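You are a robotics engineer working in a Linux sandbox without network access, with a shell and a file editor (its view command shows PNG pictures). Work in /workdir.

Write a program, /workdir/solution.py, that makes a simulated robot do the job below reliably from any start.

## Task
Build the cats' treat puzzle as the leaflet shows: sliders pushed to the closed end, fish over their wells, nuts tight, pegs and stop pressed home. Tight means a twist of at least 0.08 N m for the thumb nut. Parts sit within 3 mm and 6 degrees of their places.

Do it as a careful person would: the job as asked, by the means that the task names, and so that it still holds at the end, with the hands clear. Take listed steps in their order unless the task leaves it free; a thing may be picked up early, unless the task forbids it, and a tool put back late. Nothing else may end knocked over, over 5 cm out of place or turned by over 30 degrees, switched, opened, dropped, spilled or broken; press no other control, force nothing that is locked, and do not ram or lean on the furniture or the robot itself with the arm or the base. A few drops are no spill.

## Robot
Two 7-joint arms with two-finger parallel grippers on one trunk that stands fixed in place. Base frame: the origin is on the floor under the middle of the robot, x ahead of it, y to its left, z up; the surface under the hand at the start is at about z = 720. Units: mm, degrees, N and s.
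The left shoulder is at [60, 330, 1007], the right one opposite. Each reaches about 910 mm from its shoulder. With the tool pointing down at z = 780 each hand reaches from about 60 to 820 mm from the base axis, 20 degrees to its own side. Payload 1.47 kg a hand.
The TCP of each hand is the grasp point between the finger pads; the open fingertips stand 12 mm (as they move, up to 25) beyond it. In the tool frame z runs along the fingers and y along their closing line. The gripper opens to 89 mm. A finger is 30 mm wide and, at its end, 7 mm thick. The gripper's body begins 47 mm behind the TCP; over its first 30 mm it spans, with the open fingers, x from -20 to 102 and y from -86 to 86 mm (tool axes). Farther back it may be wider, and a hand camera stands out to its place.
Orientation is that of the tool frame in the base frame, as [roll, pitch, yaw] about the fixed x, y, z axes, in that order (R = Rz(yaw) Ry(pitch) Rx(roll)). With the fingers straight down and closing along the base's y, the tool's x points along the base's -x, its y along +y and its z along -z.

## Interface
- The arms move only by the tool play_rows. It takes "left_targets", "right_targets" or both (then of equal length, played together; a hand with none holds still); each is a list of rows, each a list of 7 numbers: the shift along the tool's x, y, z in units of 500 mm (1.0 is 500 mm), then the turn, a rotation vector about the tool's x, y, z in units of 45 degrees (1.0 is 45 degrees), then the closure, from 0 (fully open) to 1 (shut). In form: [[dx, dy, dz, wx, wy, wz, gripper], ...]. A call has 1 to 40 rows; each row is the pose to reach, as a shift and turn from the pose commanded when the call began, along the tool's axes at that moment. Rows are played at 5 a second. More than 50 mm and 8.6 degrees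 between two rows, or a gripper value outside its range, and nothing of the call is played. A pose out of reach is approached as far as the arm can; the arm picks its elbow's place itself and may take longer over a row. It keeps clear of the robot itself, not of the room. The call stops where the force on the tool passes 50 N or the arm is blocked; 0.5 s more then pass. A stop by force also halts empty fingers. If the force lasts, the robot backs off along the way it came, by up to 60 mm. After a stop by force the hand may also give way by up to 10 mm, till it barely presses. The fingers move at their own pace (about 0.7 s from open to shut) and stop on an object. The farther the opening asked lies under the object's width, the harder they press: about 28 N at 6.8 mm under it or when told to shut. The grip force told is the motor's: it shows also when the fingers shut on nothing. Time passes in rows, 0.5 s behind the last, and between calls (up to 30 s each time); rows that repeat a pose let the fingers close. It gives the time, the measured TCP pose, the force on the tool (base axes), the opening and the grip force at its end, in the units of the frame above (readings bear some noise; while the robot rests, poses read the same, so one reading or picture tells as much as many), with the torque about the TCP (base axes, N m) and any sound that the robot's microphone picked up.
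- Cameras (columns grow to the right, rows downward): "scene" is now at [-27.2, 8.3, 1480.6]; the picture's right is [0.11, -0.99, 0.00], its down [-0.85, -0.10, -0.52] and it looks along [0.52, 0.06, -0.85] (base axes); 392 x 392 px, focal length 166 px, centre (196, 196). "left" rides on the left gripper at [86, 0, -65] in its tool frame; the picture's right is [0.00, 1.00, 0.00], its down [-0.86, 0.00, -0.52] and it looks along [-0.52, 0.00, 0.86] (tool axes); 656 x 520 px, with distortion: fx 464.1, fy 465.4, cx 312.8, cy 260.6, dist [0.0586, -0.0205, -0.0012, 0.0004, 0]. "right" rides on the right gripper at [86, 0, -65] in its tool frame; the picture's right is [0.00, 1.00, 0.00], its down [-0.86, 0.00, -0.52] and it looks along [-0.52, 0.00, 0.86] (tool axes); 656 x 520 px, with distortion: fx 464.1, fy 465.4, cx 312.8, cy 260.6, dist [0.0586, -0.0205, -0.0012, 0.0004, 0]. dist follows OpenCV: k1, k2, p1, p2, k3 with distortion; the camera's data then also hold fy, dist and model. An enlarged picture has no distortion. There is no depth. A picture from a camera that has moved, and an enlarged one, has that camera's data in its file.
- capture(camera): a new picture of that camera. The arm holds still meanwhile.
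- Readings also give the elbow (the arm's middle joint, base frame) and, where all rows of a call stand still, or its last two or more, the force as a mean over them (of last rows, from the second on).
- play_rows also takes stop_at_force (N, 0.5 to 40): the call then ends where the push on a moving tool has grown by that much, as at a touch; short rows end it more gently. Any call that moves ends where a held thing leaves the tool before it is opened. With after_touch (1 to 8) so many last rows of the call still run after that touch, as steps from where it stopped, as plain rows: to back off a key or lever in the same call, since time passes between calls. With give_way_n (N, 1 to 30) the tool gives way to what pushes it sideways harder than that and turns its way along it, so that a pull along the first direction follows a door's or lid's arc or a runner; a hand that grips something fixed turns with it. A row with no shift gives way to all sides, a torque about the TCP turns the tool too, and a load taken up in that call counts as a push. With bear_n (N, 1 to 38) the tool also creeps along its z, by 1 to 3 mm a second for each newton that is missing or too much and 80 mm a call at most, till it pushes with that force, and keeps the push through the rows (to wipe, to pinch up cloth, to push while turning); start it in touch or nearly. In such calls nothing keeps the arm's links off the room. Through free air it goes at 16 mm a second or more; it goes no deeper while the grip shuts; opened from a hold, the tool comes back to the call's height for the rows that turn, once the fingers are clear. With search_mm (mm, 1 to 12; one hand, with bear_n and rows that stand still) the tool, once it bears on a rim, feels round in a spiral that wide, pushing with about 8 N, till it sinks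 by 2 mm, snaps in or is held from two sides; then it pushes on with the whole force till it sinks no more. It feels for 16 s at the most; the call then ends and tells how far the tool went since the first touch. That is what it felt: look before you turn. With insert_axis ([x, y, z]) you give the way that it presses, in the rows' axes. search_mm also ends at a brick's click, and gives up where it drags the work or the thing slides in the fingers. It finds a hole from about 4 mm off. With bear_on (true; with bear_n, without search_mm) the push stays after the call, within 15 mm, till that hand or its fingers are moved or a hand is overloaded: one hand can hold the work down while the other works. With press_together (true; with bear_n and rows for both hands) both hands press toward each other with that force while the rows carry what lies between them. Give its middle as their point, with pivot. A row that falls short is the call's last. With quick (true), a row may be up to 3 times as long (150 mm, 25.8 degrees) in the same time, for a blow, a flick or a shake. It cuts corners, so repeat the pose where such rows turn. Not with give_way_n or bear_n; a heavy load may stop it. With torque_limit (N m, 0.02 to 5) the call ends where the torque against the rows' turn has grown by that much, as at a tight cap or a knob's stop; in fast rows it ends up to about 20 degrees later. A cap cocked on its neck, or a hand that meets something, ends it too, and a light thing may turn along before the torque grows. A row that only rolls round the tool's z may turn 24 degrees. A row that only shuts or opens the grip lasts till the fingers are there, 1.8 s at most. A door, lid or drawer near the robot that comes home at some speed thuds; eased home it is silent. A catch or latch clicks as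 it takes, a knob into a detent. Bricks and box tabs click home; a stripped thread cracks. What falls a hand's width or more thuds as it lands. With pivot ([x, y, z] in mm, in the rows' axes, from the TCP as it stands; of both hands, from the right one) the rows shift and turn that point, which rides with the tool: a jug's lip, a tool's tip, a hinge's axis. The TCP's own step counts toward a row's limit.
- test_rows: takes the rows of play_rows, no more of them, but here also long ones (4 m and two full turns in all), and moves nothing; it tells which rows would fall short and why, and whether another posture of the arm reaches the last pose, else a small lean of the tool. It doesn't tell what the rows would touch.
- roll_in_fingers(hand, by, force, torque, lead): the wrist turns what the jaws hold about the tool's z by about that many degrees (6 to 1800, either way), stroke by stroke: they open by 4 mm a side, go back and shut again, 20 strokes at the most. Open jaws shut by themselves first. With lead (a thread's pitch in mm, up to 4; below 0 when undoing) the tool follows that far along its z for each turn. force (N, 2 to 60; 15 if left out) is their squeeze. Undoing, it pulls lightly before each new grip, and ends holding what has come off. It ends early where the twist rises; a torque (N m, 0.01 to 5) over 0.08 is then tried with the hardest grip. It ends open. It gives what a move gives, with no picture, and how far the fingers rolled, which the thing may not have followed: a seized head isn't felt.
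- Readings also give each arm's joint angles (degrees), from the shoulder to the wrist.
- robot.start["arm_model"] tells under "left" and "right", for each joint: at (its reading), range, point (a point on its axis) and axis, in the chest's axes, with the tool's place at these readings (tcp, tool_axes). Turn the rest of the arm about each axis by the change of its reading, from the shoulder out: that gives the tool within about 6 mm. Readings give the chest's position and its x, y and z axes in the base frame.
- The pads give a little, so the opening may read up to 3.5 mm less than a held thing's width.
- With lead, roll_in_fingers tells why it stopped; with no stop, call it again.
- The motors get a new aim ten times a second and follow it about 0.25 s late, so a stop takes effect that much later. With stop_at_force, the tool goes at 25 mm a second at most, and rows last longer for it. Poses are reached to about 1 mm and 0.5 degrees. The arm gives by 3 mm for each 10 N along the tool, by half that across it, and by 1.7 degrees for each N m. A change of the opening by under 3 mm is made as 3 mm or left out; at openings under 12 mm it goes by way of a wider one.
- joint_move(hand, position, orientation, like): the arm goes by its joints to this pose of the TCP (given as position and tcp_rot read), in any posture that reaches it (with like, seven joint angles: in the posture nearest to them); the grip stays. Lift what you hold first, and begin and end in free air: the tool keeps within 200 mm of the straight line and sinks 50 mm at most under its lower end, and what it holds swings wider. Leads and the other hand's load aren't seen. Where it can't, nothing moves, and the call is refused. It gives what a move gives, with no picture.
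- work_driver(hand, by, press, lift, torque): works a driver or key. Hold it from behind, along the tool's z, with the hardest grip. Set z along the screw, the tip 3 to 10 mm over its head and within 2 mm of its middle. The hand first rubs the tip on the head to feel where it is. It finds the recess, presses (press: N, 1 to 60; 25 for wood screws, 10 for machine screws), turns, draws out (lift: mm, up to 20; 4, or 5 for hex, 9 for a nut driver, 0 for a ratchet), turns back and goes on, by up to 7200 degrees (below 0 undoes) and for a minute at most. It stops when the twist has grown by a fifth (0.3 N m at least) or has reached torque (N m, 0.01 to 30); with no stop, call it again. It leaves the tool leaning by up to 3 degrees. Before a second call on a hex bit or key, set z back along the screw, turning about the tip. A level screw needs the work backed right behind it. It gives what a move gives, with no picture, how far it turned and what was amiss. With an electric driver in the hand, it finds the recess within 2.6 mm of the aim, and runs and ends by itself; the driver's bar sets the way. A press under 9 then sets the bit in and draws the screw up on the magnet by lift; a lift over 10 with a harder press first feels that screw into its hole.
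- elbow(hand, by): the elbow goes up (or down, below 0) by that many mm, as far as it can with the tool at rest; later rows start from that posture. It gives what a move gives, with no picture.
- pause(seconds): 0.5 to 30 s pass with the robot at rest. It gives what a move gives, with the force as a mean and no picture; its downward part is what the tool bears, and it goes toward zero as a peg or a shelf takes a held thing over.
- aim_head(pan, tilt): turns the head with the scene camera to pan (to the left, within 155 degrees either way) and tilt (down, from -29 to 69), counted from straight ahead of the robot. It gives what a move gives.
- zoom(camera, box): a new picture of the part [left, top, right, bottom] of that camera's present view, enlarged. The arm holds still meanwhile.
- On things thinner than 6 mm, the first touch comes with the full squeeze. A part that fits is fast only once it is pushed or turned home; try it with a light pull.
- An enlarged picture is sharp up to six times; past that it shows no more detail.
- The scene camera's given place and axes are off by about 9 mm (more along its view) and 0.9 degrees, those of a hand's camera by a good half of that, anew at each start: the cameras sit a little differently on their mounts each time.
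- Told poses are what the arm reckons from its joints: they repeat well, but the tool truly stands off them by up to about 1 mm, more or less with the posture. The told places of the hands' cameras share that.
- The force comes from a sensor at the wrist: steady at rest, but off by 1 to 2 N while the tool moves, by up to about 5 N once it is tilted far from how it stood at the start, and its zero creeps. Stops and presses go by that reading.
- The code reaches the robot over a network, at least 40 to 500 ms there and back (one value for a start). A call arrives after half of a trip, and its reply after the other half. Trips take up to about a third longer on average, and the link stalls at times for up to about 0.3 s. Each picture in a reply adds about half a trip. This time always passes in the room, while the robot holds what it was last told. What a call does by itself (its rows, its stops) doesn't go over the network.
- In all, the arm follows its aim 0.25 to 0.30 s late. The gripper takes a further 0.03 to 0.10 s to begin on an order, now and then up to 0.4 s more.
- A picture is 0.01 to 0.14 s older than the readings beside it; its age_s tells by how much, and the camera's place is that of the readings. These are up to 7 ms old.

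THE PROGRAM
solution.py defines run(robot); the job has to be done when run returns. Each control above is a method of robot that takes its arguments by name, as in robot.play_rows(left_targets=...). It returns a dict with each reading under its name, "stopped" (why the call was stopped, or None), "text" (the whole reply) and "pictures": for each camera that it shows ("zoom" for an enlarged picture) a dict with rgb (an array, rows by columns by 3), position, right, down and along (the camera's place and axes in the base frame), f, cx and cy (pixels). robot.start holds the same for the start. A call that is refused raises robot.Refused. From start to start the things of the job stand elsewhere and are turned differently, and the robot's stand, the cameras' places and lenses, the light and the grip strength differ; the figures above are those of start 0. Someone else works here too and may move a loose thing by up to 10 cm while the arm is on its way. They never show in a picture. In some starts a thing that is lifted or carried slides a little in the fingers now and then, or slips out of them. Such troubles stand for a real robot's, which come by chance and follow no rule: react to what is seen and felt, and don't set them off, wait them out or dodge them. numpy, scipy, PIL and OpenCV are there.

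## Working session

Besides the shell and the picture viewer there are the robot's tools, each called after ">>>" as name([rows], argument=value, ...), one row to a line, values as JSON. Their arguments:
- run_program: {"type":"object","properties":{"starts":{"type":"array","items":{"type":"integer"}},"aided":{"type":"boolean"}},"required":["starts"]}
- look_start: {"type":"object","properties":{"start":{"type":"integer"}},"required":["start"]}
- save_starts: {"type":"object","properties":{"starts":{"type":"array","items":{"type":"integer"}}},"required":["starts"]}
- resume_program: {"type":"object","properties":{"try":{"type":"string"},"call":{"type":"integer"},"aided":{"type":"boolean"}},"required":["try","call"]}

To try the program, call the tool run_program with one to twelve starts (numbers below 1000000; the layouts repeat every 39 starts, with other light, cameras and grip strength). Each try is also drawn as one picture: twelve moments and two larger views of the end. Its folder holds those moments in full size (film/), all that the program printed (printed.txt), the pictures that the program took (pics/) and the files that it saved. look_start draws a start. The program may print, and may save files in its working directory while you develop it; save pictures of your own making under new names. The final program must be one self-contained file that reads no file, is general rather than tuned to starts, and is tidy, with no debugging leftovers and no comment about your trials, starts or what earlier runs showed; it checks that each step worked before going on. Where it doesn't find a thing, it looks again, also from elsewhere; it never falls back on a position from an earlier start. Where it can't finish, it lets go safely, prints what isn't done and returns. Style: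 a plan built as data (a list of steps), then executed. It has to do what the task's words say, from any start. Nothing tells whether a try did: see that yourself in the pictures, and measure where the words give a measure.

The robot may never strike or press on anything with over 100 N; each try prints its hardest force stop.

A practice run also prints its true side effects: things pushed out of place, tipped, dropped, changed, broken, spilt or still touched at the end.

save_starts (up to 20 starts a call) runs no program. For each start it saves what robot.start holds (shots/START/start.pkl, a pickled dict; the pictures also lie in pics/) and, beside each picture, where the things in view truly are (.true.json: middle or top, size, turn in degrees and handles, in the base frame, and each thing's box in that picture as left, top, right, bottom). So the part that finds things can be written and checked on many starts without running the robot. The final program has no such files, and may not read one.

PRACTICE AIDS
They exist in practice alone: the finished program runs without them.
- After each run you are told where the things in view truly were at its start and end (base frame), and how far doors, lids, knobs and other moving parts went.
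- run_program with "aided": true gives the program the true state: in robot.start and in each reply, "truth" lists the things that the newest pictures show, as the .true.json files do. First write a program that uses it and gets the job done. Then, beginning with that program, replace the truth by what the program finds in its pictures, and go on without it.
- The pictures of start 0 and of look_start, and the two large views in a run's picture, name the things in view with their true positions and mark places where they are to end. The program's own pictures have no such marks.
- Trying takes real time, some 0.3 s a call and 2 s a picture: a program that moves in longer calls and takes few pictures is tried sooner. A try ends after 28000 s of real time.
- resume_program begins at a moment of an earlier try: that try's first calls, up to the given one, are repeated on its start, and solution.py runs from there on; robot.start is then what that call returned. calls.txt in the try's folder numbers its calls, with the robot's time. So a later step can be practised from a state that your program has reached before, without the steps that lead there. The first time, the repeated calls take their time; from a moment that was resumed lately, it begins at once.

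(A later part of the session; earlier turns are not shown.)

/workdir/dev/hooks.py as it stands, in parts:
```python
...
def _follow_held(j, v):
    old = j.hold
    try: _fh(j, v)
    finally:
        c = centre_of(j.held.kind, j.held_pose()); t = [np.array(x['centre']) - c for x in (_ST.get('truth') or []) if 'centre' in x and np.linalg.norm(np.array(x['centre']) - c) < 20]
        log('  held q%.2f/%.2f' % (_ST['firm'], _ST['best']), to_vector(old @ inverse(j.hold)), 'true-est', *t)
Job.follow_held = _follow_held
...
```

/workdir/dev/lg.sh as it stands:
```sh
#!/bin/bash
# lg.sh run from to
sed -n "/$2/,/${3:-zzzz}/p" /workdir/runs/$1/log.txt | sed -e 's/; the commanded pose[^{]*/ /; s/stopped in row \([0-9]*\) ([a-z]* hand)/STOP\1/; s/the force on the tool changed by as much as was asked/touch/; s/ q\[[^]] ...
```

View /workdir/runs/016_start44/film.png

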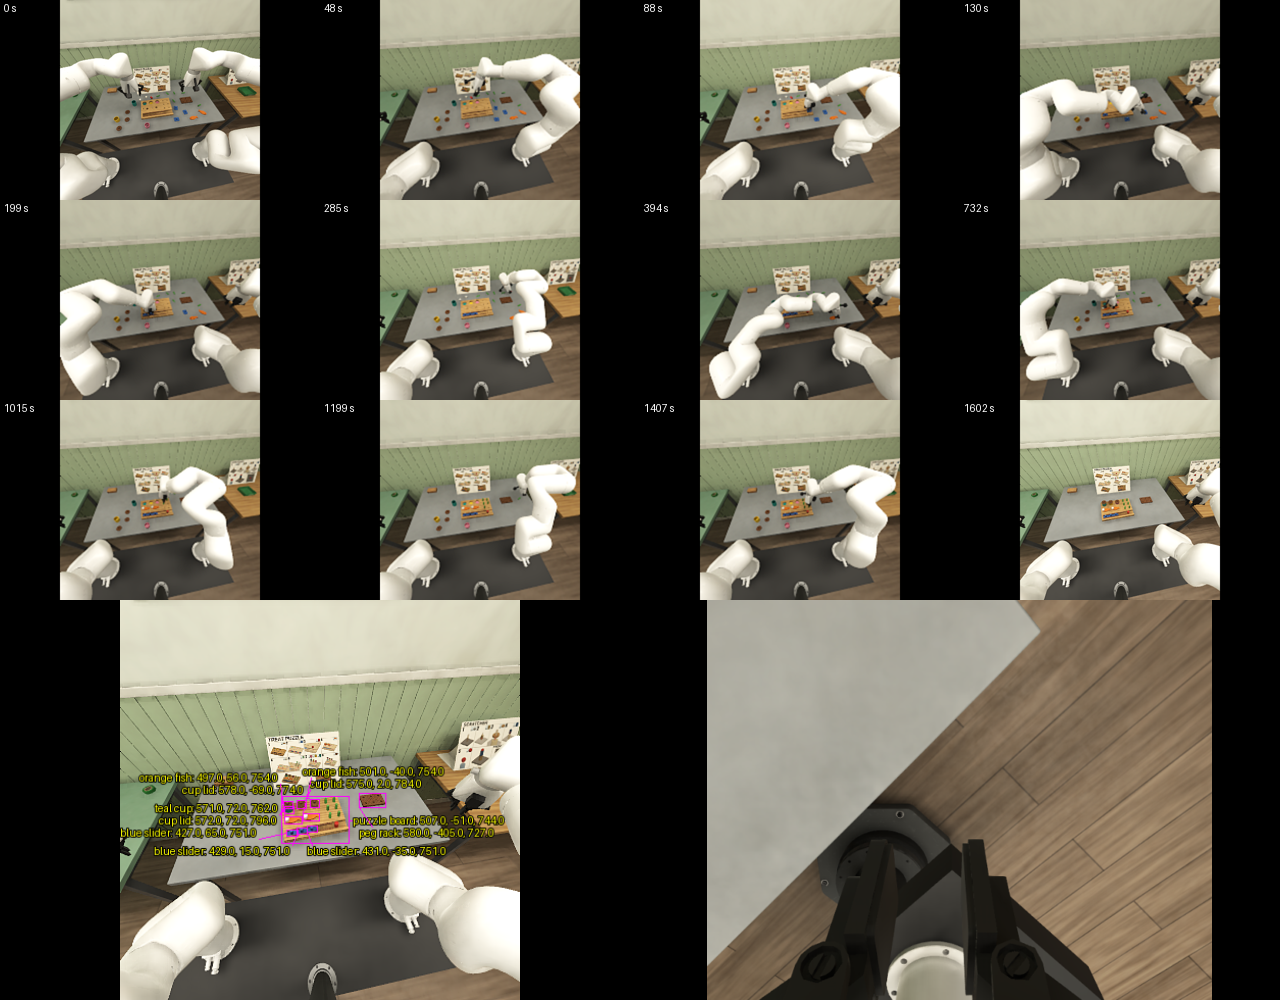

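```bash
cd /workdir; ls runs/016_start44 | grep -v "^v0" ; ls runs/016_start44/film; sed -n '/== stop pressed/,$p' runs/016_start45/log.txt | cut -c1-260
```

```text
calls.txt
film
film.png
log.txt
pics
printed.txt
solution.py
00_0s.png
01_48s.png
02_88s.png
03_130s.png
04_199s.png
05_285s.png
06_394s.png
07_732s.png
08_1015s.png
09_1199s.png
10_1407s.png
11_1602s.png
== stop pressed home t=198 real=649
 choose stop [ 762.  -275.7  731. ] q0.70 right rack cost 9.6 lean 60 goal [ 552.9 -354.   725. ] tilt 90>0 w22
   #116 t206 play l n30  p[278.6, 560.4, 1009.2] f[-0.5, 0.3, 0.1] w25.5 q[-30, -42, -14, 147, -11, 64, 8]   
   #118 t212 play r n29  p[745.6, -283.0, 807.2] f[0.0, 0.1, 0.8] w36.3 q[-4, 39, 9, 102, 15, 11, 149]   
   #119 capture right
  seen q0.93 [ 0.2 -0.9  0. ] turn 0.0
   #120 t214 play r n1  p[743.7, -283.1, 775.5] f[0.1, -0.3, 0.9] w36.3 q[-5, 43, 10, 101, 15, 8, 147]   
   #121 t216 play r n5 {'stop_at_force': 8} p[743.2, -282.6, 750.6] f[0.2, -0.3, 0.9] w36.3 q[-5, 46, 11, 100, 16, 6, 146]   
  feel servo [-0.4 -0.3 -0.4] -> [-1.   0.1 -0.4]
   #122 t217 play r n1  p[743.4, -282.4, 752.1] f[0.2, -0.3, 1.4] w21.8 q[-5, 46, 11, 100, 16, 6, 146]   
   #123 t219 play r n4  p[743.4, -282.8, 848.9] f[0.4, -0.3, 0.8] w12.6 q[-4, 34, 8, 102, 14, 16, 151]  stopped in row 4 (right hand): the held thing left the tool; the commanded pose is now the measured one {'heard': 'thud'}
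>> stop pressed home: the right hand did not arrive: stopped in row 4 (right hand): the held thing left the tool; the commanded pose is now the measured one
   #124 t220 play r n1  p[743.5, -282.8, 849.0] f[0.2, -0.3, 0.7] w22.6 q[-4, 34, 9, 102, 14, 16, 151]   
   #125 t221 play r n3  p[743.0, -282.9, 889.0] f[-0.2, -0.4, 0.6] w22.6 q[-3, 30, 7, 101, 13, 21, 152]   
   #127 t228 play r n32  p[743.6, -278.0, 933.2] f[0.2, -0.3, 0.6] w88.8 q[-24, 32, 34, 94, -29, 36, 18]   
   #128 capture right
   #129 t230 play r n1  p[742.9, -278.3, 939.2] f[0.1, -0.2, 0.6] w88.8 q[-24, 32, 34, 94, -28, 37, 18]   
   #131 t232 play r n6  p[645.0, -285.0, 906.6] f[0.4, -0.2, 0.8] w88.8 q[30, 20, -32, 139, -18, -33, 21]   
   #132 t233 play r n2  p[645.0, -284.5, 937.1] f[0.2, -0.3, 0.8] w88.8 q[31, 14, -32, 139, -18, -28, 20]   
   #133 t234 join r n0  p[645.1, -285.4, 936.9] f[0.2, -0.5, 0.9] w88.8 q[2, 12, 3, 140, 2, -27, -1]   
   #134 t235 play r n2  p[644.9, -285.7, 906.2] f[0.3, -0.3, 0.5] w88.8 q[2, 17, 2, 140, 1, -32, -1]   
   #135 capture right
   #137 t239 play r n12  p[767.9, -255.2, 976.0] f[0.2, 0.4, 0.4] w88.8 q[-7, 58, 26, 33, -8, 86, -67]   
   #138 t240 play r n1  p[767.2, -257.7, 953.2] f[0.6, -0.4, 0.6] w88.8 q[-9, 55, 27, 43, -8, 80, -68]   
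   #139 capture right
   #141 t246 play r n27  p[773.8, -293.4, 952.8] f[0.2, 0.0, 0.6] w88.8 q[10, 49, -6, 50, -9, 74, 64]   
   #142 capture right
  study stop [128, 135, 139, 142] [ 731.7 -242.3  731. ] tilt 90 astray False q [0.88, 0.88] board [252.6 259.   11. ] true []
 choose stop [ 731.7 -242.3  731. ] q1.20 right table cost 26.6 lean 90 goal [ 666. -358.  731.] tilt 90>90 w36
   #143 t270 play r n7  p[771.9, -293.3, 1008.0] f[0.7, -0.4, 0.0] w50.0 q[8, 63, -6, 16, -8, 94, 61]   {'right hand out of reach, approached as far as the arm can': 'row 3 (row 3: the arm is stretched; short by 12.0 mm and 0.0 degrees)'}
>> stop pressed home: the right hand did not arrive: it fell short
   #144 t271 play r n1  p[771.7, -293.4, 1007.8] f[0.3, -0.4, 0.4] w59.9 q[8, 64, -6, 14, -8, 94, 60]   
   #145 t272 play r n2  p[770.8, -293.3, 1013.4] f[0.4, -0.1, 0.5] w59.9 q[9, 58, -7, 24, -8, 91, 61]   {'right hand out of reach, approached as far as the arm can': 'row 1 (row 1: the arm is stretched; short by 15.0 mm and 0.0 degrees)'}
   #146 t273 play r n2  p[769.9, -292.8, 1015.6] f[0.2, -0.3, 0.4] w59.9 q[9, 58, -7, 24, -7, 91, 60]   {'right hand out of reach, approached as far as the arm can': 'row 1 (row 1: the arm is stretched; short by 14.0 mm and 0.0 degrees)'}
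 choose stop [ 731.7 -242.3  731. ] q1.20 right table cost 26.6 lean 90 goal [ 666. -358.  731.] tilt 90>90 w36
   #147 t287 play r n6  p[769.0, -293.0, 1017.7] f[0.3, -0.2, 0.4] w50.0 q[9, 57, -7, 25, -7, 91, 60]   {'right hand out of reach, approached as far as the arm can': 'row 1 (row 1: the arm is stretched; short by 21.0 mm and 0.0 degrees)'}
>> stop pressed home: the right hand did not arrive: it fell short
   #148 t288 play r n1  p[769.0, -292.9, 1017.7] f[0.1, -0.2, 0.4] w59.9 q[9, 57, -7, 25, -7, 91, 60]   
   #149 t289 play r n2  p[768.1, -293.0, 1020.9] f[0.4, -0.2, 0.3] w59.9 q[9, 57, -7, 25, -7, 91, 60]   {'right hand out of reach, approached as far as the arm can': 'row 1 (row 1: the arm is stretched; short by 17.0 mm and 0.0 degrees)'}
   #150 t290 play r n2  p[765.8, -294.2, 1028.9] f[0.2, -0.3, 0.3] w59.9 q[10, 56, -9, 26, -6, 91, 60]   {'right hand out of reach, approached as far as the arm can': 'row 1 (row 1: the arm is stretched; short by 10.0 mm and 0.0 degrees)'}
 choose stop [ 731.7 -242.3  731. ] q1.20 right table cost 26.6 lean 90 goal [ 666. -358.  731.] tilt 90>90 w36
   #151 t306 play r n6  p[764.9, -293.9, 1031.4] f[0.3, -0.2, 0.3] w50.0 q[10, 54, -9, 28, -6, 90, 60]   {'right hand out of reach, approached as far as the arm can': 'row 1 (row 1: the arm is stretched; short by 21.0 mm and 0.0 degrees)'}
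>> stop pressed home: the right hand did not arrive: it fell short
   #152 t307 play r n1  p[764.9, -293.8, 1031.7] f[0.0, -0.4, 0.5] w59.9 q[10, 54, -9, 28, -6, 90, 60]   
   #153 t308 play r n3  p[763.0, -294.5, 1037.3] f[0.3, -0.3, 0.5] w59.9 q[10, 57, -9, 22, -5, 93, 60]   {'right hand out of reach, approached as far as the arm can': 'row 1 (row 1: the arm is stretched; short by 8.0 mm and 0.0 degrees)'}
   #154 t308 play r n2  p[762.2, -294.5, 1039.1] f[0.2, -0.4, 0.2] w59.9 q[9, 58, -10, 20, -5, 95, 60]   {'right hand out of reach, approached as far as the arm can': 'row 1 (row 1: the arm is stretched; short by 16.0 mm and 0.0 degrees)'}
 choose stop [ 731.7 -242.3  731. ] q1.20 right table cost 26.6 lean 90 goal [ 666. -358.  731.] tilt 90>90 w36
   #155 t323 play r n6  p[760.7, -294.5, 1043.3] f[0.4, -0.3, 0.4] w50.0 q[9, 57, -9, 22, -5, 94, 60]   {'right hand out of reach, approached as far as the arm can': 'row 1 (row 1: the arm is stretched; short by 20.0 mm and 0.0 degrees)'}
>> stop pressed home: the right hand did not arrive: it fell short
   #156 t324 play r n1  p[760.8, -294.5, 1043.3] f[0.3, -0.3, 0.4] w59.9 q[9, 57, -9, 22, -5, 94, 60]   
   #157 t325 play r n2  p[759.4, -295.1, 1047.6] f[0.1, -0.1, 0.3] w59.9 q[10, 54, -10, 27, -4, 92, 60]   {'right hand out of reach, approached as far as the arm can': 'row 1 (row 1: the arm is stretched; short by 16.0 mm and 0.0 degrees)'}
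   #158 t326 play r n2  p[758.7, -295.1, 1050.4] f[0.4, -0.3, 0.4] w59.9 q[10, 55, -11, 24, -4, 93, 59]   {'right hand out of reach, approached as far as the arm can': 'row 1 (row 1: the arm is stretched; short by 15.0 mm and 0.0 degrees)'}
== hands clear t=326 real=1062
   #160 t332 play r n26  p[280.2, -560.1, 1010.1] f[0.5, -0.3, 0.7] w59.9 q[-18, -44, -22, 147, -18, 66, 15]   
   #161 t334 join r n0  p[280.2, -560.2, 1009.9] f[0.2, -0.3, 0.7] w59.9 q[-46, -40, 0, 147, 0, 63, -1]   
>> Not done: stop pressed home; fish 1 over its well; fish 2 over its well; nut 1 tight; nut 2 tight; peg 1 pressed home; peg 2 pressed home; peg 3 pressed home; peg 4 pressed home; peg 5 pressed home; peg 6 pressed home; teal cup in its recess; yellow cup in 
```

```bash
cd /workdir && grep -E "^==|^>>|^ choose|^ survey|^  study|^  held|^  inserted|^  pressed|^  sighting" runs/016_start44/log.txt | cut -c1-150 | sed -e 's/ true \[\]//' -e 's/true-est//'
```

```text
== survey t=0 real=0
 survey [518.5 -48.9 720. ] -89.99367450714907 leaflet [766. -60. 720.] [array([ 0.8, -4.3, -6.2,  0.1, -0.2,  0.1]), array([  7.1,   1.9, -11.2,  -0.
== slider 1 at the closed end t=62 real=175
 choose slider [ 491.1 -258.4  736. ] q0.73 right board cost 0.8 lean 0 goal [ 443.5 -172.9  735. ] tilt 0>0 w16
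  held q0.84/0.84 [-0.1 -0.7 -2.2 -0.2 -0.  -0.1] 
  inserted True above 0.3 off [0.3 0. ]
  sighting [0.2 0.4 0.3 0.  0.  0. ] q0.74 shown 1.00 col 0.98
== slider 2 at the closed end t=107 real=345
 choose slider [ 358.6 -229.4  736. ] q1.03 left board cost 1.4 lean 0 goal [ 443.9 -173.4  735. ] tilt 0>0 w16
  study slider [64, 67, 70, 73] [ 376.3 -138.   736. ] tilt 0 astray False q [0.81, 0.71] board [  88.6 -142.5   16. ]
  study slider [76, 79, 82, 85] [ 376.3 -138.   736. ] tilt 0 astray False q [0.81, 0.71, 0.8, 0.76] board [  88.6 -142.6   16. ]
 choose slider [ 376.3 -138.   736. ] q1.20 left board cost 1.8 lean 0 goal [ 443.9 -173.4  735. ] tilt 0>0 w16
  held q0.89/0.89 [ 0.4 -2.4  0.3 -0.5  0.   0.1] 
  inserted True above 0.1 off [-0.3  0.2]
  sighting [-0.6 -0.2  0.3 -0.  -0.  -0. ] q0.77 shown 1.00 col 0.98
== slider 3 at the closed end t=204 real=620
 choose slider [ 425.3 -340.2  736. ] q0.80 right board cost 2.4 lean 0 goal [ 444.8 -172.9  735. ] tilt 0>0 w16
  held q0.92/0.92 [ 0.5  0.4  0.2 -0.  -0.2  0. ] 
  inserted True above 0.1 off [0.1 0.4]
  sighting [ 0.6  0.3 -0.4  0.  -0.  -0. ] q0.48 shown 1.00 col 1.00
== stop pressed home t=240 real=759
 choose stop [675.  -12.7 731. ] q0.82 right table cost 12.6 lean 90 goal [ 698. -522.  731.] tilt 90>90 w22
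  held q0.85/0.85 [-1.4  0.4  0.9 -0.   0.7  0. ] 
 choose stop [ 698. -504.  731.] q1.00 right rack cost 6.4 lean 60 goal [ 601.9 -404.3  725. ] tilt 90>0 w22
  held q0.73/0.73 [-0.   0.6 -0.9  0.3  0.2 -0. ] 
  inserted True above 1.1 off [0.3 0. ]
 choose stop [ 602.5 -405.   743. ] q1.00 right board cost 0.3 lean 0 goal [ 444.2 -156.1  730. ] tilt 0>0 w22
  held q0.90/0.90 [-0.8  1.2  1.8  0.3  1.2 -0. ] 
  inserted True above -0.8 off [-0.1 -0.6]
  pressed 15.0 snap
  sighting [-0.2  0.1 -1.8 -0.1  0.2  0. ] q0.74 shown 1.00 col 0.93
  sighting [ 0.1  0.2  2.9 -0.5  1.1  0. ] q0.69 shown 1.00 col 0.95
== fish 1 over its well t=342 real=1109
 choose fish [ 392.8 -516.1  725. ] q0.68 right board cost 3.1 lean 0 goal [513.4  85.7 749. ] tilt 0>0 w36
  held q0.84/0.84 [ 0.4  0.1 -0.7  0.  -0.3 -0.8] 
  inserted True above -0.4 off [-0.2 -0.7]
  sighting [ 0.2 -0.3 -0.3  0.  -0.   0.1] q0.84 shown 1.00 col 0.95
== fish 2 over its well t=375 real=1223
 choose fish [ 348.2 -399.2  725. ] q0.71 left board cost 5.0 lean 20 goal [514.   -8.9 749. ] tilt 0>0 w36
  held q0.90/0.90 [0.2 0.3 0.  0.  0.3 0.1] 
  inserted True above -0.3 off [ 0.3 -0.2]
  sighting [ 0.2  0.1  0.  -0.  -0.  -0.1] q0.95 shown 1.00 col 0.97
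== nut 1 tight t=417 real=1362
 choose nut [668.8 122.3 728. ] q0.66 left board cost 3.9 lean 0 goal [514.9  85.3 760. ] tilt 0>0 w24
  held q0.64/0.64 [ 0.2  0.6  0.7  0.1  0.2 -0. ] 
  inserted True above 6.6 off [-0.2 -0.1]
  sighting [ 0.3  0.2  3.6 -0.  -0.  -0. ] q0.92 shown 1.00 col 0.88
  sighting [ 0.4  0.5  1.1 -0.  -0.  -0. ] q0.92 shown 1.00 col 0.87
  sighting [-0.2 -0.5  0.6  0.  -0.  -0. ] q0.88 shown 1.00 col 0.74
== nut 2 tight t=593 real=2327
 choose nut [701.4  49.7 728. ] q0.98 left board cost 3.7 lean 0 goal [515.8  -8.9 760. ] tilt 0>0 w24
  held q0.84/0.84 [-1.  -0.   0.7  0.1 -0.2 -0. ] 
  inserted True above 6.4 off [0.  0.4]
  sighting [ 0.5 -0.2  3.4 -0.  -0.   0. ] q0.94 shown 1.00 col 0.77
  sighting [ 0.3 -0.1  1.1 -0.  -0.   0. ] q0.91 shown 1.00 col 0.75
  sighting [ 0.6 -0.2  0.6 -0.  -0.   0. ] q0.90 shown 1.00 col 0.76
== peg 1 pressed home t=768 real=3258
 choose peg [695.9 -93.  727.7] q0.84 left board cost 2.5 lean 65 goal [ 594.6 -133.4  744. ] tilt 91>0 w16
  held q0.85/0.85 [0.6 0.2 0.6 0.2 0.8 0. ] 
  inserted True above 0.3 off [-0.3 -0.7]
  pressed 15.0 snap
  sighting [-0.4 -0.3 -2.9 -0.3 -0.3  0. ] q0.92 shown 1.00 col 0.54
  sighting [ 0.3  0.  -1.2 -0.2 -0.5 -0. ] q0.92 shown 1.00 col 0.55
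== peg 2 pressed home t=803 real=3401
 choose peg [ 589.3 -260.6  727.7] q1.03 right board cost 4.2 lean 60 goal [ 595.2 -180.9  744. ] tilt 91>0 w16
>> peg 2 pressed home: the right hand did not arrive: stopped in row 15 (right hand): the held thing left the tool; the commanded pose is now the meas
  study peg [309, 312, 315, 318] [ 683.4 -222.4  727.7] tilt 91 astray False q [0.91, 0.92, 0.69, 0.9] board [173.7 163.1   7.7]
 choose peg [ 695.5 -412.   727.7] q0.97 right board cost 1.3 lean 60 goal [ 595.2 -180.9  744. ] tilt 91>0 w16
  held q0.65/0.65 [-0.6  0.5 -0.6  0.3  0.3  0. ] 
  inserted True above 3.9 off [ 0.3 -0.2]
  pressed 15.0 
  sighting [-0.4 -0.3 -0.6  0.1  2.8  0. ] q0.91 shown 1.00 col 0.66
  sighting [-0.1 -0.3 -0.8 -1.5 -0.6 -0. ] q0.88 shown 1.00 col 0.77
  pressed 44.0 snap
  sighting [ 0.1  0.4 -0.8  1.3  0.8  0. ] q0.92 shown 1.00 col 0.72
== peg 3 pressed home t=920 real=3853
 choose peg [ 482.  -522.1  727.7] q0.72 right board cost 2.2 lean 60 goal [ 543.2 -133.8  744. ] tilt 91>0 w16
>> peg 3 pressed home: the right hand did not arrive: stopped in row 9 (right hand): the held thing left the tool; the commanded pose is now the measu
  study peg [383, 386, 389, 392] none
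 choose peg [ 717.7 -212.4  727.7] q0.98 right board cost 13.7 lean 60 goal [ 543.2 -133.8  744. ] tilt 91>0 w16
  held q0.62/0.62 [-2.5 -0.7 -0.9  0.4  0.6  0. ] 
  inserted True above 2.3 off [0.8 0.4]
  pressed 15.0 
  sighting [ 0.2 -0.  -1.3 -0.6  1.  -0. ] q0.91 shown 1.00 col 0.62
  sighting [ 0.4  0.2 -1.  -0.8 -3.2  0. ] q0.86 shown 1.00 col 0.69
  pressed 44.0 snap
  sighting [-0.3  0.3 -0.8  2.1  0.1 -0. ] q0.92 shown 1.00 col 0.60
== peg 4 pressed home t=1021 real=4204
 choose peg [ 683.4 -222.4  727.7] q1.20 right board cost 5.3 lean 65 goal [ 543.1 -181.6  744. ] tilt 91>0 w16
  held q0.55/0.55 [-0.4  1.3 -0.5  0.3  0.5  0. ] 
  inserted True above 3.6 off [-0.6  0.7]
  pressed 15.0 snap
  sighting [-0.8  0.1 -2.9  0.7  1.4 -0. ] q0.91 shown 1.00 col 0.60
  sighting [ 0.4 -0.1 -0.9 -0.6 -2.  -0. ] q0.92 shown 1.00 col 0.61
== peg 5 pressed home t=1062 real=4455
 choose peg [ 712.5 -296.7  727.7] q1.07 right table cost 13.5 lean 91 goal [ 773.7 -396.3  728.2] tilt 91>91 w16
  held q0.86/0.86 [-1.2  1.   1.1  0.3 -1.2  0. ] 
 choose peg [ 762.  -376.   727.7] q1.00 right board cost 3.5 lean 60 goal [ 493.9 -135.   744. ] tilt 91>0 w16
  held q0.60/0.60 [-1.1  0.1 -0.4 -0.  -0.  -0. ] 
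  inserted True above 2.2 off [0.7 0.3]
  pressed 15.0 snap
  sighting [-0.3 -0.3 -2.3 -0.7 -0.5  0. ] q0.91 shown 1.00 col 0.56
  sighting [ 0.2  0.2 -0.7  0.4 -0.6  0. ] q0.91 shown 1.00 col 0.56
== peg 6 pressed home t=1141 real=4762
  study peg [519] none
  study peg [522] none
 choose peg [ 854.2 -466.8  727.7] q0.22 right table cost 13.6 lean 91 goal [ 558.3 -588.3  728.2] tilt 91>91 w47
  study peg [528, 531, 534, 537] [ 855.4 -465.7  727.7] tilt 91 astray False q [0.9, 0.96, 0.73, 0.95] board [415.4 338.2   7.7]
 choose peg [ 855.4 -465.7  727.7] q1.20 right table cost 14.3 lean 91 goal [ 581.7 -588.3  728.2] tilt 91>91 w47
  held q0.89/0.89 [0.2 1.8 1.1 0.1 0.  0.3] 
 choose peg [ 570.  -568.   727.7] q1.00 right board cost 3.2 lean 60 goal [ 492.7 -181.7  744. ] tilt 91>0 w16
  study peg [566, 569, 572, 575] [ 574.9 -565.7  727.7] tilt 91 astray False q [0.75, 0.95, 0.75, 0.94] board [515.8  57.8   7.7]
 choose peg [ 574.9 -565.7  727.7] q1.20 right board cost 3.2 lean 60 goal [ 492.7 -181.7  744. ] tilt 91>0 w16
>> peg 6 pressed home: the right hand did not arrive: stopped in row 6 (right hand): the held thing left the tool; the commanded pose is now the measu
  study peg [592, 595, 598, 601] [ 579.6 -569.5  727.7] tilt 91 astray False q [0.95, 0.95, 0.75, 0.94] board [519.6  62.5   7.7]
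 choose peg [ 579.6 -569.5  727.7] q1.20 right board cost 3.2 lean 60 goal [ 492.7 -181.7  744. ] tilt 91>0 w16
>> peg 6 pressed home: the right hand did not arrive: stopped in row 6 (right hand): the held thing left the tool; the commanded pose is now the measu
  study peg [618, 621, 624, 627] [ 562.8 -550.4  727.7] tilt 91 astray False q [0.74, 0.94, 0.73, 0.94] board [500.5  45.6   7.7]
 choose peg [ 562.8 -550.4  727.7] q1.20 right board cost 3.3 lean 60 goal [ 492.7 -181.7  744. ] tilt 91>0 w16
  held q0.69/0.69 [-1.   0.4 -0.3 -0.2  0.1 -0. ] 
  inserted True above 4.2 off [ 0.3 -0.3]
  pressed 15.0 
  sighting [ 0.1  0.  -0.5 -0.4  0.6  0. ] q0.91 shown 1.00 col 0.65
  sighting [ 0.4 -0.4 -0.7 -2.  -2.9 -0. ] q0.88 shown 1.00 col 0.74
  pressed 44.0 snap
  sighting [-0.2  0.4 -0.8  1.4  1.8 -0. ] q0.92 shown 1.00 col 0.67
== teal cup in its recess t=1415 real=5758
 choose teal cup [609.4 184.6 747. ] q0.74 left board cost 1.1 lean 0 goal [587.9  70.5 735. ] tilt 0>0 w46
  held q0.93/0.93 [ 0.1  0.5  0.3  0.  -0.2 -0. ] 
  inserted True above 0.4 off [-9.8 -1.5]
  sighting [ 0.4 -0.4  2.1  0.  -0.  -0. ] q0.77 shown 1.00 col 0.81
== yellow cup in its recess t=1455 real=5985
 choose yellow cup [441.  343.6 741. ] q0.82 left board cost 1.3 lean 0 goal [581.7  -0.6 735. ] tilt 0>0 w46
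  held q0.69/0.69 [ 0.2  0.5  0.3 -0.7 -0.  -0. ] 
  inserted True above 0.4 off [-8.6  4.3]
  sighting [-0.5 -0.  -0.8 -0.  -0.   0. ] q0.56 shown 1.00 col 0.97
== pink cup in its recess t=1493 real=6213
 choose pink cup [331.9  59.4 736. ] q0.82 left board cost 1.4 lean 0 goal [578.  -67.3 735. ] tilt 0>0 w46
  held q0.76/0.76 [ 0.3 -0.1  0.7 -0.2  0.6 -0. ] 
  inserted True above 0.5 off [-0.2  0.1]
  sighting [-2.1 -1.   1.6  0.  -0.   0. ] q0.89 shown 1.00 col 0.78
== lid on the teal cup t=1514 real=6282
 choose lid [521.1 254.4 733.5] q0.74 left board cost 0.2 lean 0 goal [571.7  73.5 783. ] tilt 0>0 w14
  held q0.80/0.80 [-0.3 -0.6  1.   0.4  0.1  0. ] 
  inserted True above 0.6 off [ 0.5 -1. ]
  sighting [ 1.2 -0.4  1.9  0.   0.   0. ] q0.85 shown 1.00 col 0.96
== lid on the yellow cup t=1539 real=6405
 choose lid [431.1 251.3 733.5] q0.86 left board cost 1.0 lean 0 goal [575.3   3.1 771. ] tilt 0>0 w14
  held q0.79/0.79 [ 0.1  0.6  1.1 -0.   0.3 -0. ] 
  inserted True above 1.1 off [ 0.8 -0.5]
  sighting [ 0.8  0.4  1.8  0.   0.  -0. ] q0.85 shown 1.00 col 0.95
== lid on the pink cup t=1560 real=6469
 choose lid [351.  317.2 733.5] q0.93 right board cost 2.1 lean 0 goal [578.4 -66.5 761. ] tilt 0>0 w14
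  held q0.82/0.82 [-0.2 -0.8  1.4 -0.2 -0.4 -0. ] 
  inserted True above 0.6 off [0.  0.1]
  sighting [ 0.6  1.2  1.9 -0.  -0.   0. ] q0.82 shown 1.00 col 0.97
== hands clear t=1595 real=6573
>> The puzzle is built.
```

```bash
cd /workdir && W=230 dev/lg.sh 016_start44 '== teal cup' '== lid on the teal'; echo; W=230 dev/lg.sh 016_start46 '== teal cup' '== lid on the teal'
```

```text
== teal cup in its recess t=1415 real=5758
choose teal cup [609.4 184.6 747. ] q0.74 left board cost 1.1 lean 0 goal [587.9  70.5 735. ] tilt 0>0 w46
#672 t1420 play r n21  p[279.9,-560.0,1009.7] f[-0.5,-0.2,-0.6] w25.9   
#673 t1422 join r n0  p[280.1,-560.5,1010.2] f[-0.1,-0.1,0.3] w25.9   
#675 t1427 play l n20  p[609.6,184.5,829.7] f[-0.4,0.4,0.6] w60.0   
#676 capture left
seen q0.95 [-0.  -1.2  0. ] turn 0.0
#677 t1428 play l n1  p[609.4,183.1,800.5] f[-0.7,0.1,0.5] w60.0   
#678 t1430 play l n6 {'F': 8} p[609.6,183.7,774.6] f[-1.1,-0.3,0.3] w60.0   
feel servo [ 0.  -0.2  0.6] -> [ 0.2  0.3 -0.1]
#679 t1431 play l n1  p[609.5,183.5,774.7] f[-0.8,-0.1,0.4] w44.9   
#680 t1432 play l n2  p[609.5,183.6,822.6] f[-0.7,-0.1,0.2] w44.9   
#682 t1434 play l n4  p[588.5,70.8,848.4] f[-0.6,0.3,0.2] w44.9   
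#683 t1435 play l n1  p[587.8,69.3,826.4] f[-1.1,-0.1,0.2] w44.9   
#684 capture left
held q0.93/0.93 [ 0.1  0.5  0.3  0.  -0.2 -0. ] true-est
edges wood q0.76 [1.1 0.2 0. ] yaw 0.08
#685 t1436 play l n1  p[588.9,70.2,807.7] f[-0.7,0.1,0.4] w44.9   
#686 t1438 play l n15 {'F': 5.0} p[589.2,70.3,799.1] f[-0.8,-0.1,0.2] w44.9  STOP7: touch 
feel servo [-0.1  0.1 -0.5] -> [0.1 0.2 0. ]
#687 t1451 play l n3 {'bear_n': 9,'search_mm': 4,'insert_axis': [0.0,-0.0,1.0]} p[579.0,68.5,789.7] f[-0.1,5.0,11.4] w44.9   {'the left tool went since the first touch': [-10.2,-1.3,-0.1]}
#688 t1452 play l n1  p[578.8,68.4,789.8] f[3.8,1.9,1.6] w44.9   
#689 t1453 play l n4 {'F': 5.0} p[578.8,68.4,789.8] f[0.0,-0.1,1.2] w44.9  STOP3: touch 
feel servo [-0.2 -0.1  0.1] -> [-0.2 -0.1  0. ]
inserted True above 0.4 off [-9.8 -1.5]
#690 t1454 play l n1  p[578.7,68.4,789.7] f[-0.8,-0.4,0.8] w55.7   
#691 t1455 play l n3  p[578.6,68.0,844.8] f[-0.3,-0.4,0.5] w55.7   
#692 capture left
edges wood q0.64 [-8.4 -1.3  0. ] yaw 0.88
sighting [ 0.4 -0.4  2.1  0.  -0.  -0. ] q0.77 shown 1.00 col 0.81
== yellow cup in its recess t=1455 real=5985
choose yellow cup [441.  343.6 741. ] q0.82 left board cost 1.3 lean 0 goal [581.7  -0.6 735. ] tilt 0>0 w46
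#694 t1459 play l n13  p[440.4,343.8,818.1] f[-0.8,-0.4,0.5] w59.5   
#695 capture left
seen q0.96 [-0.4  1.4  0. ] turn 0.0
#696 t1460 play l n1  p[441.0,344.6,788.0] f[-0.5,-0.2,0.2] w59.5   
#697 t1462 play l n6 {'F': 8} p[440.3,344.6,762.8] f[-1.0,0.0,0.8] w59.5   
feel servo [ 0.3 -0.3  0.2] -> [-0.2 -0.4  0.1]
#698 t1463 play l n1  p[440.4,345.7,762.8] f[-0.9,-0.2,0.9] w45.6   
#699 t1464 play l n2  p[440.1,344.9,802.8] f[-0.7,0.0,0.4] w45.6   
#701 t1468 play l n15  p[582.0,0.2,863.0] f[-1.0,-0.3,0.0] w44.9   
#702 t1470 play l n2  p[581.6,-0.4,814.2] f[-0.6,-0.2,0.8] w44.9   
#703 capture left
held q0.69/0.69 [ 0.2  0.5  0.3 -0.7 -0.  -0. ] true-est
edges wood q0.71 [0.6 0.7 0. ] yaw 0.31
#704 t1471 play l n1  p[582.4,-0.2,797.1] f[-0.9,-0.2,0.5] w44.9   
#705 t1473 play l n15 {'F': 5.0} p[581.9,0.3,787.5] f[-0.7,-0.2,0.7] w44.9  STOP7: touch 
feel servo [ 0.1 -0.   0.5] -> [-0.3  0.5  0. ]
#706 t1488 play l n3 {'bear_n': 9,'search_mm': 4,'insert_axis': [0.01,-0.0,1.0]} p[573.5,4.3,777.7] f[-2.2,1.7,13.6] w44.9   {'the left tool went since the first touch': [-8.8,3.6,-0.2]}
#707 t1489 play l n2  p[573.2,4.4,777.9] f[2.7,-2.3,1.8] w44.9   
#708 t1490 play l n4 {'F': 5.0} p[573.1,4.3,777.9] f[1.0,-0.9,0.3] w44.9  STOP4: touch 
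feel servo [-0.3  0.1  0.2] -> [-0.4  0.   0. ]
inserted True above 0.4 off [-8.6  4.3]
#709 t1491 play l n1  p[570.9,5.6,777.5] f[-0.4,-0.1,0.7] w55.9   
#710 t1493 play l n3  p[571.1,4.9,833.3] f[-1.0,-0.2,0.4] w55.7   
#711 capture left
edges wood q0.60 [-7.2  2.5  0. ] yaw 1.11
sighting [-0.5 -0.  -0.8 -0.  -0.   0. ] q0.56 shown 1.00 col 0.97
== pink cup in its recess t=1493 real=6213
choose pink cup [331.9  59.4 736. ] q0.82 left board cost 1.4 lean 0 goal [578.  -67.3 735. ] tilt 0>0 w46
#713 t1498 play l n20  p[331.7,58.2,814.5] f[-0.8,-0.2,0.6] w60.0   
#714 capture left
seen q0.95 [ 4.4 -1.2  0. ] turn 0.0
#715 t1499 play l n1  p[335.9,57.1,785.1] f[-0.8,0.3,0.7] w60.0   
#716 t1501 play l n6 {'F': 8} p[336.6,57.2,759.5] f[-0.7,-0.1,0.8] w60.0   
feel servo [-0.3 -0.8  0.3] -> [ 0.3 -1.  -0.2]
#717 t1502 play l n1  p[336.6,57.2,759.5] f[-0.7,0.1,0.9] w44.9   
#718 t1504 play l n3  p[336.3,57.8,815.8] f[-0.6,0.0,0.3] w44.9   
#720 t1506 play l n10  p[578.5,-66.7,857.6] f[-0.5,0.0,0.6] w44.9   
#721 t1508 play l n2  p[578.1,-67.5,811.0] f[-0.8,-0.2,0.9] w44.9   
#722 capture left
held q0.76/0.76 [ 0.3 -0.1  0.7 -0.2  0.6 -0. ] true-est
edges wood q0.53 [1.3 0.6 0. ] yaw 0.26
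#723 t1509 play l n1  p[578.9,-66.9,793.1] f[-0.7,-0.2,0.5] w44.9   
#724 t1512 play l n15 {'F': 5.0} p[578.6,-67.1,774.3] f[-0.8,0.2,1.1] w44.9  STOP12: touch 
feel servo [0.1 0.2 0.3] -> [-0.2  0.1 -0. ]
inserted True above 0.5 off [-0.2  0.1]
#725 t1513 play l n1  p[578.6,-67.1,774.3] f[-0.6,-0.1,0.8] w55.9   
#726 t1514 play l n3  p[578.6,-66.8,829.5] f[-0.5,0.1,0.6] w55.9   
#727 capture left
edges wood q0.76 [-0.6  0.3  0. ] yaw 0.23
sighting [-2.1 -1.   1.6  0.  -0.   0. ] q0.89 shown 1.00 col 0.78
== lid on the teal cup t=1514 real=6282

== teal cup in its recess t=1192 real=5249
choose teal cup [691.5 214.5 747. ] q0.75 left board cost 1.1 lean 0 goal [617.4 112.9 735. ] tilt 0>0 w46
#550 t1199 play r n30  p[279.2,-559.4,1009.3] f[0.1,-0.1,-1.2] w26.1   
#552 t1204 play l n21  p[691.6,214.2,829.7] f[-0.7,-0.6,0.3] w59.7   
#553 capture left
seen q0.95 [-1.6  2.1  0. ] turn 0.0
#554 t1207 play l n1  p[690.3,216.3,800.6] f[-1.2,-0.7,-0.2] w59.7   
#555 t1209 play l n6 {'F': 8} p[689.7,216.2,775.9] f[-1.2,-0.7,-0.1] w59.7   
feel servo [ 0.3 -0.2  0.7] -> [-0.2 -0.3  1.2]
#556 t1211 play l n1  p[689.9,216.3,775.9] f[-1.5,-0.7,2.0] w44.6   
#557 t1213 play l n2  p[689.6,216.9,825.6] f[-1.0,-0.8,-0.3] w44.6   
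#559 t1216 play l n5  p[617.8,112.6,846.7] f[-1.2,-0.9,-0.4] w44.6   
#560 t1217 play l n1  p[617.3,113.4,826.6] f[-1.3,-0.9,-0.3] w44.6   
#561 capture left
held q0.90/0.90 [ 1.   0.2  0.7 -0.1 -0.2  0. ] true-est
edges wood q0.69 [ 0.4 -0.4  0. ] yaw 0.04
#562 t1218 play l n1  p[617.3,112.0,810.1] f[-1.2,-0.8,0.0] w44.6   
#563 t1220 play l n15 {'F': 5.0} p[617.2,112.2,803.6] f[-1.6,-0.6,-0.2] w44.6  STOP6: touch 
feel servo [ 0.1 -0.1  0.6] -> [-0.   0.1  0. ]
#564 t1223 play l n3 {'bear_n': 9,'search_mm': 4,'insert_axis': [0.0,-0.0,1.0]} p[616.9,112.7,791.1] f[-1.5,-0.9,0.7] w44.6  STOP3: it sank and bears again,or is held from two sides {'the left tool went since the first touch': [-0
#565 t1224 play l n1  p[617.2,112.7,791.1] f[-1.2,-0.8,0.1] w44.6   
#566 t1226 play l n4 {'F': 5.0} p[617.3,112.8,791.1] f[-1.2,-0.8,0.1] w44.6  STOP3: touch 
feel servo [0.3 0.  0. ] -> [0.4 0.1 0. ]
inserted True above 0.9 off [0.6 0.2]
#567 t1227 play l n1  p[617.4,112.7,791.0] f[-1.1,-0.9,-0.2] w55.4   
#568 t1228 play l n3  p[617.3,112.5,845.4] f[-1.3,-0.9,-0.3] w55.4   
#569 capture left
edges wood q0.70 [0.1 0.1 0. ] yaw -0.10
sighting [ 0.7 -0.1  1.  -0.  -0.  -0. ] q0.90 shown 1.00 col 0.82
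== yellow cup in its recess t=1228 real=5418
choose yellow cup [494.7 423.9 741. ] q0.83 left board cost 0.7 lean 0 goal [618.6  42.6 735. ] tilt 0>0 w46
#571 t1234 play l n22  p[494.3,423.6,817.9] f[-1.6,-0.7,0.0] w59.7   
#572 capture left
seen q0.95 [-1.2 -1.4  0. ] turn 0.0
#573 t1236 play l n1  p[493.8,423.1,787.5] f[-0.9,-1.1,0.1] w59.7   
#574 t1238 play l n5 {'F': 8} p[493.6,422.4,763.0] f[-1.3,-0.7,-0.2] w59.7   
feel servo [ 0.2  0.4 -0.2] -> [ 0.1 -0.1  0.3]
#575 t1239 play l n1  p[493.4,422.4,762.9] f[-1.3,-0.8,0.1] w45.5   
#576 t1240 play l n2  p[492.9,422.0,811.0] f[-1.5,-1.0,-0.6] w45.5   
#578 t1244 play l n12  p[618.7,42.6,860.0] f[-1.5,-0.8,-0.7] w45.5   
#579 t1245 play l n2  p[619.5,42.3,814.9] f[-1.2,-0.5,0.2] w45.5   
#580 capture left
held q0.72/0.72 [-0.7  0.5 -0.1  0.2 -0.1  0. ] true-est
edges wood q0.66 [ 0.1 -0.9  0. ] yaw 0.17
#581 t1247 play l n1  p[619.3,41.4,797.4] f[-1.6,-0.9,-0.6] w45.5   
#582 t1249 play l n15 {'F': 5.0} p[619.2,41.2,790.2] f[-1.5,-0.8,-0.3] w45.5  STOP6: touch 
feel servo [-0.2  0.1  0.3] -> [-0.3 -0.1 -0. ]
#583 t1252 play l n3 {'bear_n': 9,'search_mm': 4,'insert_axis': [0.0,-0.0,1.0]} p[618.7,41.5,777.8] f[-1.3,-1.1,0.3] w45.5  STOP3: it sank and bears again,or is held from two sides {'the left tool went since the first touch': [-0.
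#584 t1253 play l n1  p[618.7,41.3,777.8] f[-1.6,-0.7,0.3] w45.5   
#585 t1255 play l n4 {'F': 5.0} p[618.8,41.1,777.8] f[-1.8,-0.9,0.5] w45.5  STOP4: touch 
feel servo [ 0.  -0.2  0. ] -> [ 0.1 -0.4  0. ]
inserted True above -0.2 off [-0.7 -0.2]
#586 t1256 play l n1  p[618.9,41.1,777.8] f[-1.5,-0.9,0.0] w55.4   
#587 t1257 play l n3  p[618.9,41.3,833.5] f[-1.1,-0.9,-0.3] w55.4   
#588 capture left
edges wood q0.56 [-0.6 -0.7  0. ] yaw 0.07
sighting [ 1.3  1.3  1.1 -0.   0.   0. ] q0.75 shown 1.00 col 0.89
== pink cup in its recess t=1257 real=5564
choose pink cup [461.5 204.5 736. ] q0.80 left board cost 0.9 lean 0 goal [619.2 -29.  735. ] tilt 0>0 w46
#590 t1266 play l n37  p[461.4,204.8,814.9] f[-1.4,-1.1,-0.5] w59.7   
#591 capture left
seen q0.88 [0.5 0.  0. ] turn 0.0
#592 t1268 play l n1  p[462.3,204.2,784.6] f[-1.2,-1.1,0.2] w59.7   
#593 t1270 play l n5 {'F': 8} p[462.0,204.4,759.4] f[-1.3,-0.8,-0.1] w59.7   
feel servo [ 0.3 -0.2 -0.1] -> [ 0.1 -0.1 -0.3]
#594 t1271 play l n1  p[462.1,204.5,759.6] f[-1.3,-0.8,0.4] w45.9   
#595 t1272 play l n3  p[461.7,203.9,815.7] f[-1.2,-0.9,-0.3] w45.9   
#597 t1276 play l n11  p[619.2,-28.5,848.3] f[-1.2,-0.9,-0.2] w45.9   
#598 t1277 play l n2  p[619.1,-28.7,810.3] f[-1.2,-0.9,-0.3] w45.9   
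#599 capture left
held q0.87/0.87 [ 0.2 -0.6  0.9 -0.7  0.2  0. ] true-est
edges wood q0.25 [0.5 2.1 0. ] yaw 0.06
#600 t1279 play l n2  p[619.4,-28.1,843.8] f[-1.1,-1.3,-0.9] w45.9   
#602 t1283 play l n12  p[531.3,0.7,1082.3] f[-1.2,-1.0,-0.6] w45.9   
#603 capture left
edges wood q0.91 [-4.3 -0.4  0. ] yaw 2.63
#605 t1287 play l n11  p[619.5,-28.8,842.3] f[-1.4,-1.5,-0.6] w45.9   
#606 t1288 play l n2  p[620.3,-28.8,810.1] f[-0.7,-0.9,-0.1] w45.9   
#607 capture left
held q0.86/0.86 [ 0.   0.4 -0.4 -0.5  0.1  0. ] true-est
edges wood q0.30 [-0.3  1.3  0. ] yaw 0.01
#608 t1290 play l n2  p[620.0,-28.3,844.0] f[-1.3,-0.4,-0.8] w45.9   
#610 t1293 play l n12  p[533.2,3.9,1082.8] f[-1.1,-1.2,-0.7] w45.9   
#611 capture left
edges wood q0.94 [-0.1 -0.2  0. ] yaw -1.36
#613 t1297 play l n12  p[619.8,-28.6,842.5] f[-0.8,-0.7,-0.6] w45.9   
#614 t1299 play l n2  p[619.7,-28.3,810.0] f[-1.1,-0.8,-0.2] w45.9   
#615 capture left
held q0.87/0.87 [ 0.  -0.3  1.  -0.2  0.   0. ] true-est
edges wood q0.29 [-0.6  0.8  0. ] yaw 0.02
#616 t1300 play l n2  p[619.4,-28.4,844.1] f[-1.0,-1.2,-0.4] w45.9   
#618 t1304 play l n12  p[532.8,4.5,1082.1] f[-1.1,-1.1,-0.2] w45.9   
#619 capture left
edges wood q0.94 [-0.2 -0.4  0. ] yaw -1.39
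>> pink cup in its recess: the pink cup does not go in
#620 t1306 play l n1  p[532.6,4.4,1097.0] f[-1.2,-0.7,-0.6] w45.9   
#622 t1310 play l n18  p[461.4,204.4,802.8] f[-0.9,-1.3,-0.4] w45.9   
#623 t1311 play l n1  p[461.5,203.3,780.6] f[-1.0,-1.0,-0.3] w45.9   
#624 capture left
held q0.86/0.86 [-0.5  0.  -0.3 -0.2  0.1  0. ] true-est
#625 t1313 play l n1  p[462.2,203.6,763.6] f[-1.1,-1.0,-0.3] w45.9   
#626 t1314 play l n8 {'F': 3} p[462.4,203.4,760.0] f[-1.4,-1.1,0.2] w45.9  STOP4: touch 
feel servo [ 0.2 -0.2  0.1] -> [ 0.4 -0.5 -0. ]
#627 t1315 play l n1  p[462.4,203.4,760.0] f[-1.3,-1.1,-0.1] w56.1   
#628 t1317 play l n3  p[461.7,204.0,815.3] f[-1.3,-1.0,-0.2] w56.1   
#629 t1318 play l n1  p[461.9,203.7,815.3] f[-1.3,-1.0,-0.4] w66.0   
#630 t1319 play l n3  p[461.6,204.0,854.9] f[-1.4,-0.8,-0.2] w66.0   
choose pink cup [461.9 204.5 736. ] q1.00 left board cost 0.9 lean 0 goal [620.  -27.7 735. ] tilt 0>0 w46
#632 t1321 play l n2  p[462.2,204.3,814.8] f[-1.3,-0.9,0.1] w60.1   
#633 capture left
seen q0.87 [ 0.6 -0.7  0. ] turn 0.0
#634 t1322 play l n1  p[463.3,203.4,784.9] f[-1.2,-1.6,-0.4] w60.1   
#635 t1324 play l n6 {'F': 8} p[462.3,203.6,759.4] f[-1.2,-1.2,-0.1] w60.1   
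feel servo [ 0.6 -0.3  0.1] -> [-0.3 -0.2 -0.3]
#636 t1326 play l n1  p[462.1,203.6,759.4] f[-1.3,-1.0,0.3] w45.9   
#637 t1327 play l n3  p[461.8,203.7,815.8] f[-1.3,-0.9,0.0] w45.9   
#639 t1330 play l n10  p[620.0,-27.5,848.9] f[-1.2,-0.8,-0.2] w45.9   
#640 t1331 play l n2  p[619.7,-27.9,810.9] f[-1.4,-1.4,0.0] w45.9   
#641 capture left
held q0.86/0.86 [ 0.1 -0.5  0.3 -0.4  0.1  0. ] true-est
edges wood q0.58 [0.6 1.1 0. ] yaw 0.13
#642 t1333 play l n1  p[620.2,-26.2,792.0] f[-1.3,-1.0,-0.4] w45.9   
#643 t1336 play l n15 {'F': 5.0} p[620.3,-26.9,774.8] f[-1.3,-0.7,0.8] w45.9  STOP13: touch 
feel servo [-0.1  0.3 -0.8] -> [-0.  -0.3  0. ]
inserted True above 0.7 off [-0.  -0.4]
#644 t1337 play l n1  p[620.3,-26.9,774.7] f[-1.2,-1.0,0.2] w56.1   
#645 t1339 play l n3  p[620.2,-26.6,829.0] f[-1.3,-0.9,-0.1] w56.1   
#646 capture left
edges wood q0.80 [-0.1  1.8  0. ] yaw 0.00
sighting [-0.4 -3.2  2.   0.  -0.  -0. ] q0.92 shown 1.00 col 0.79
== lid on the teal cup t=1339 real=5866
```

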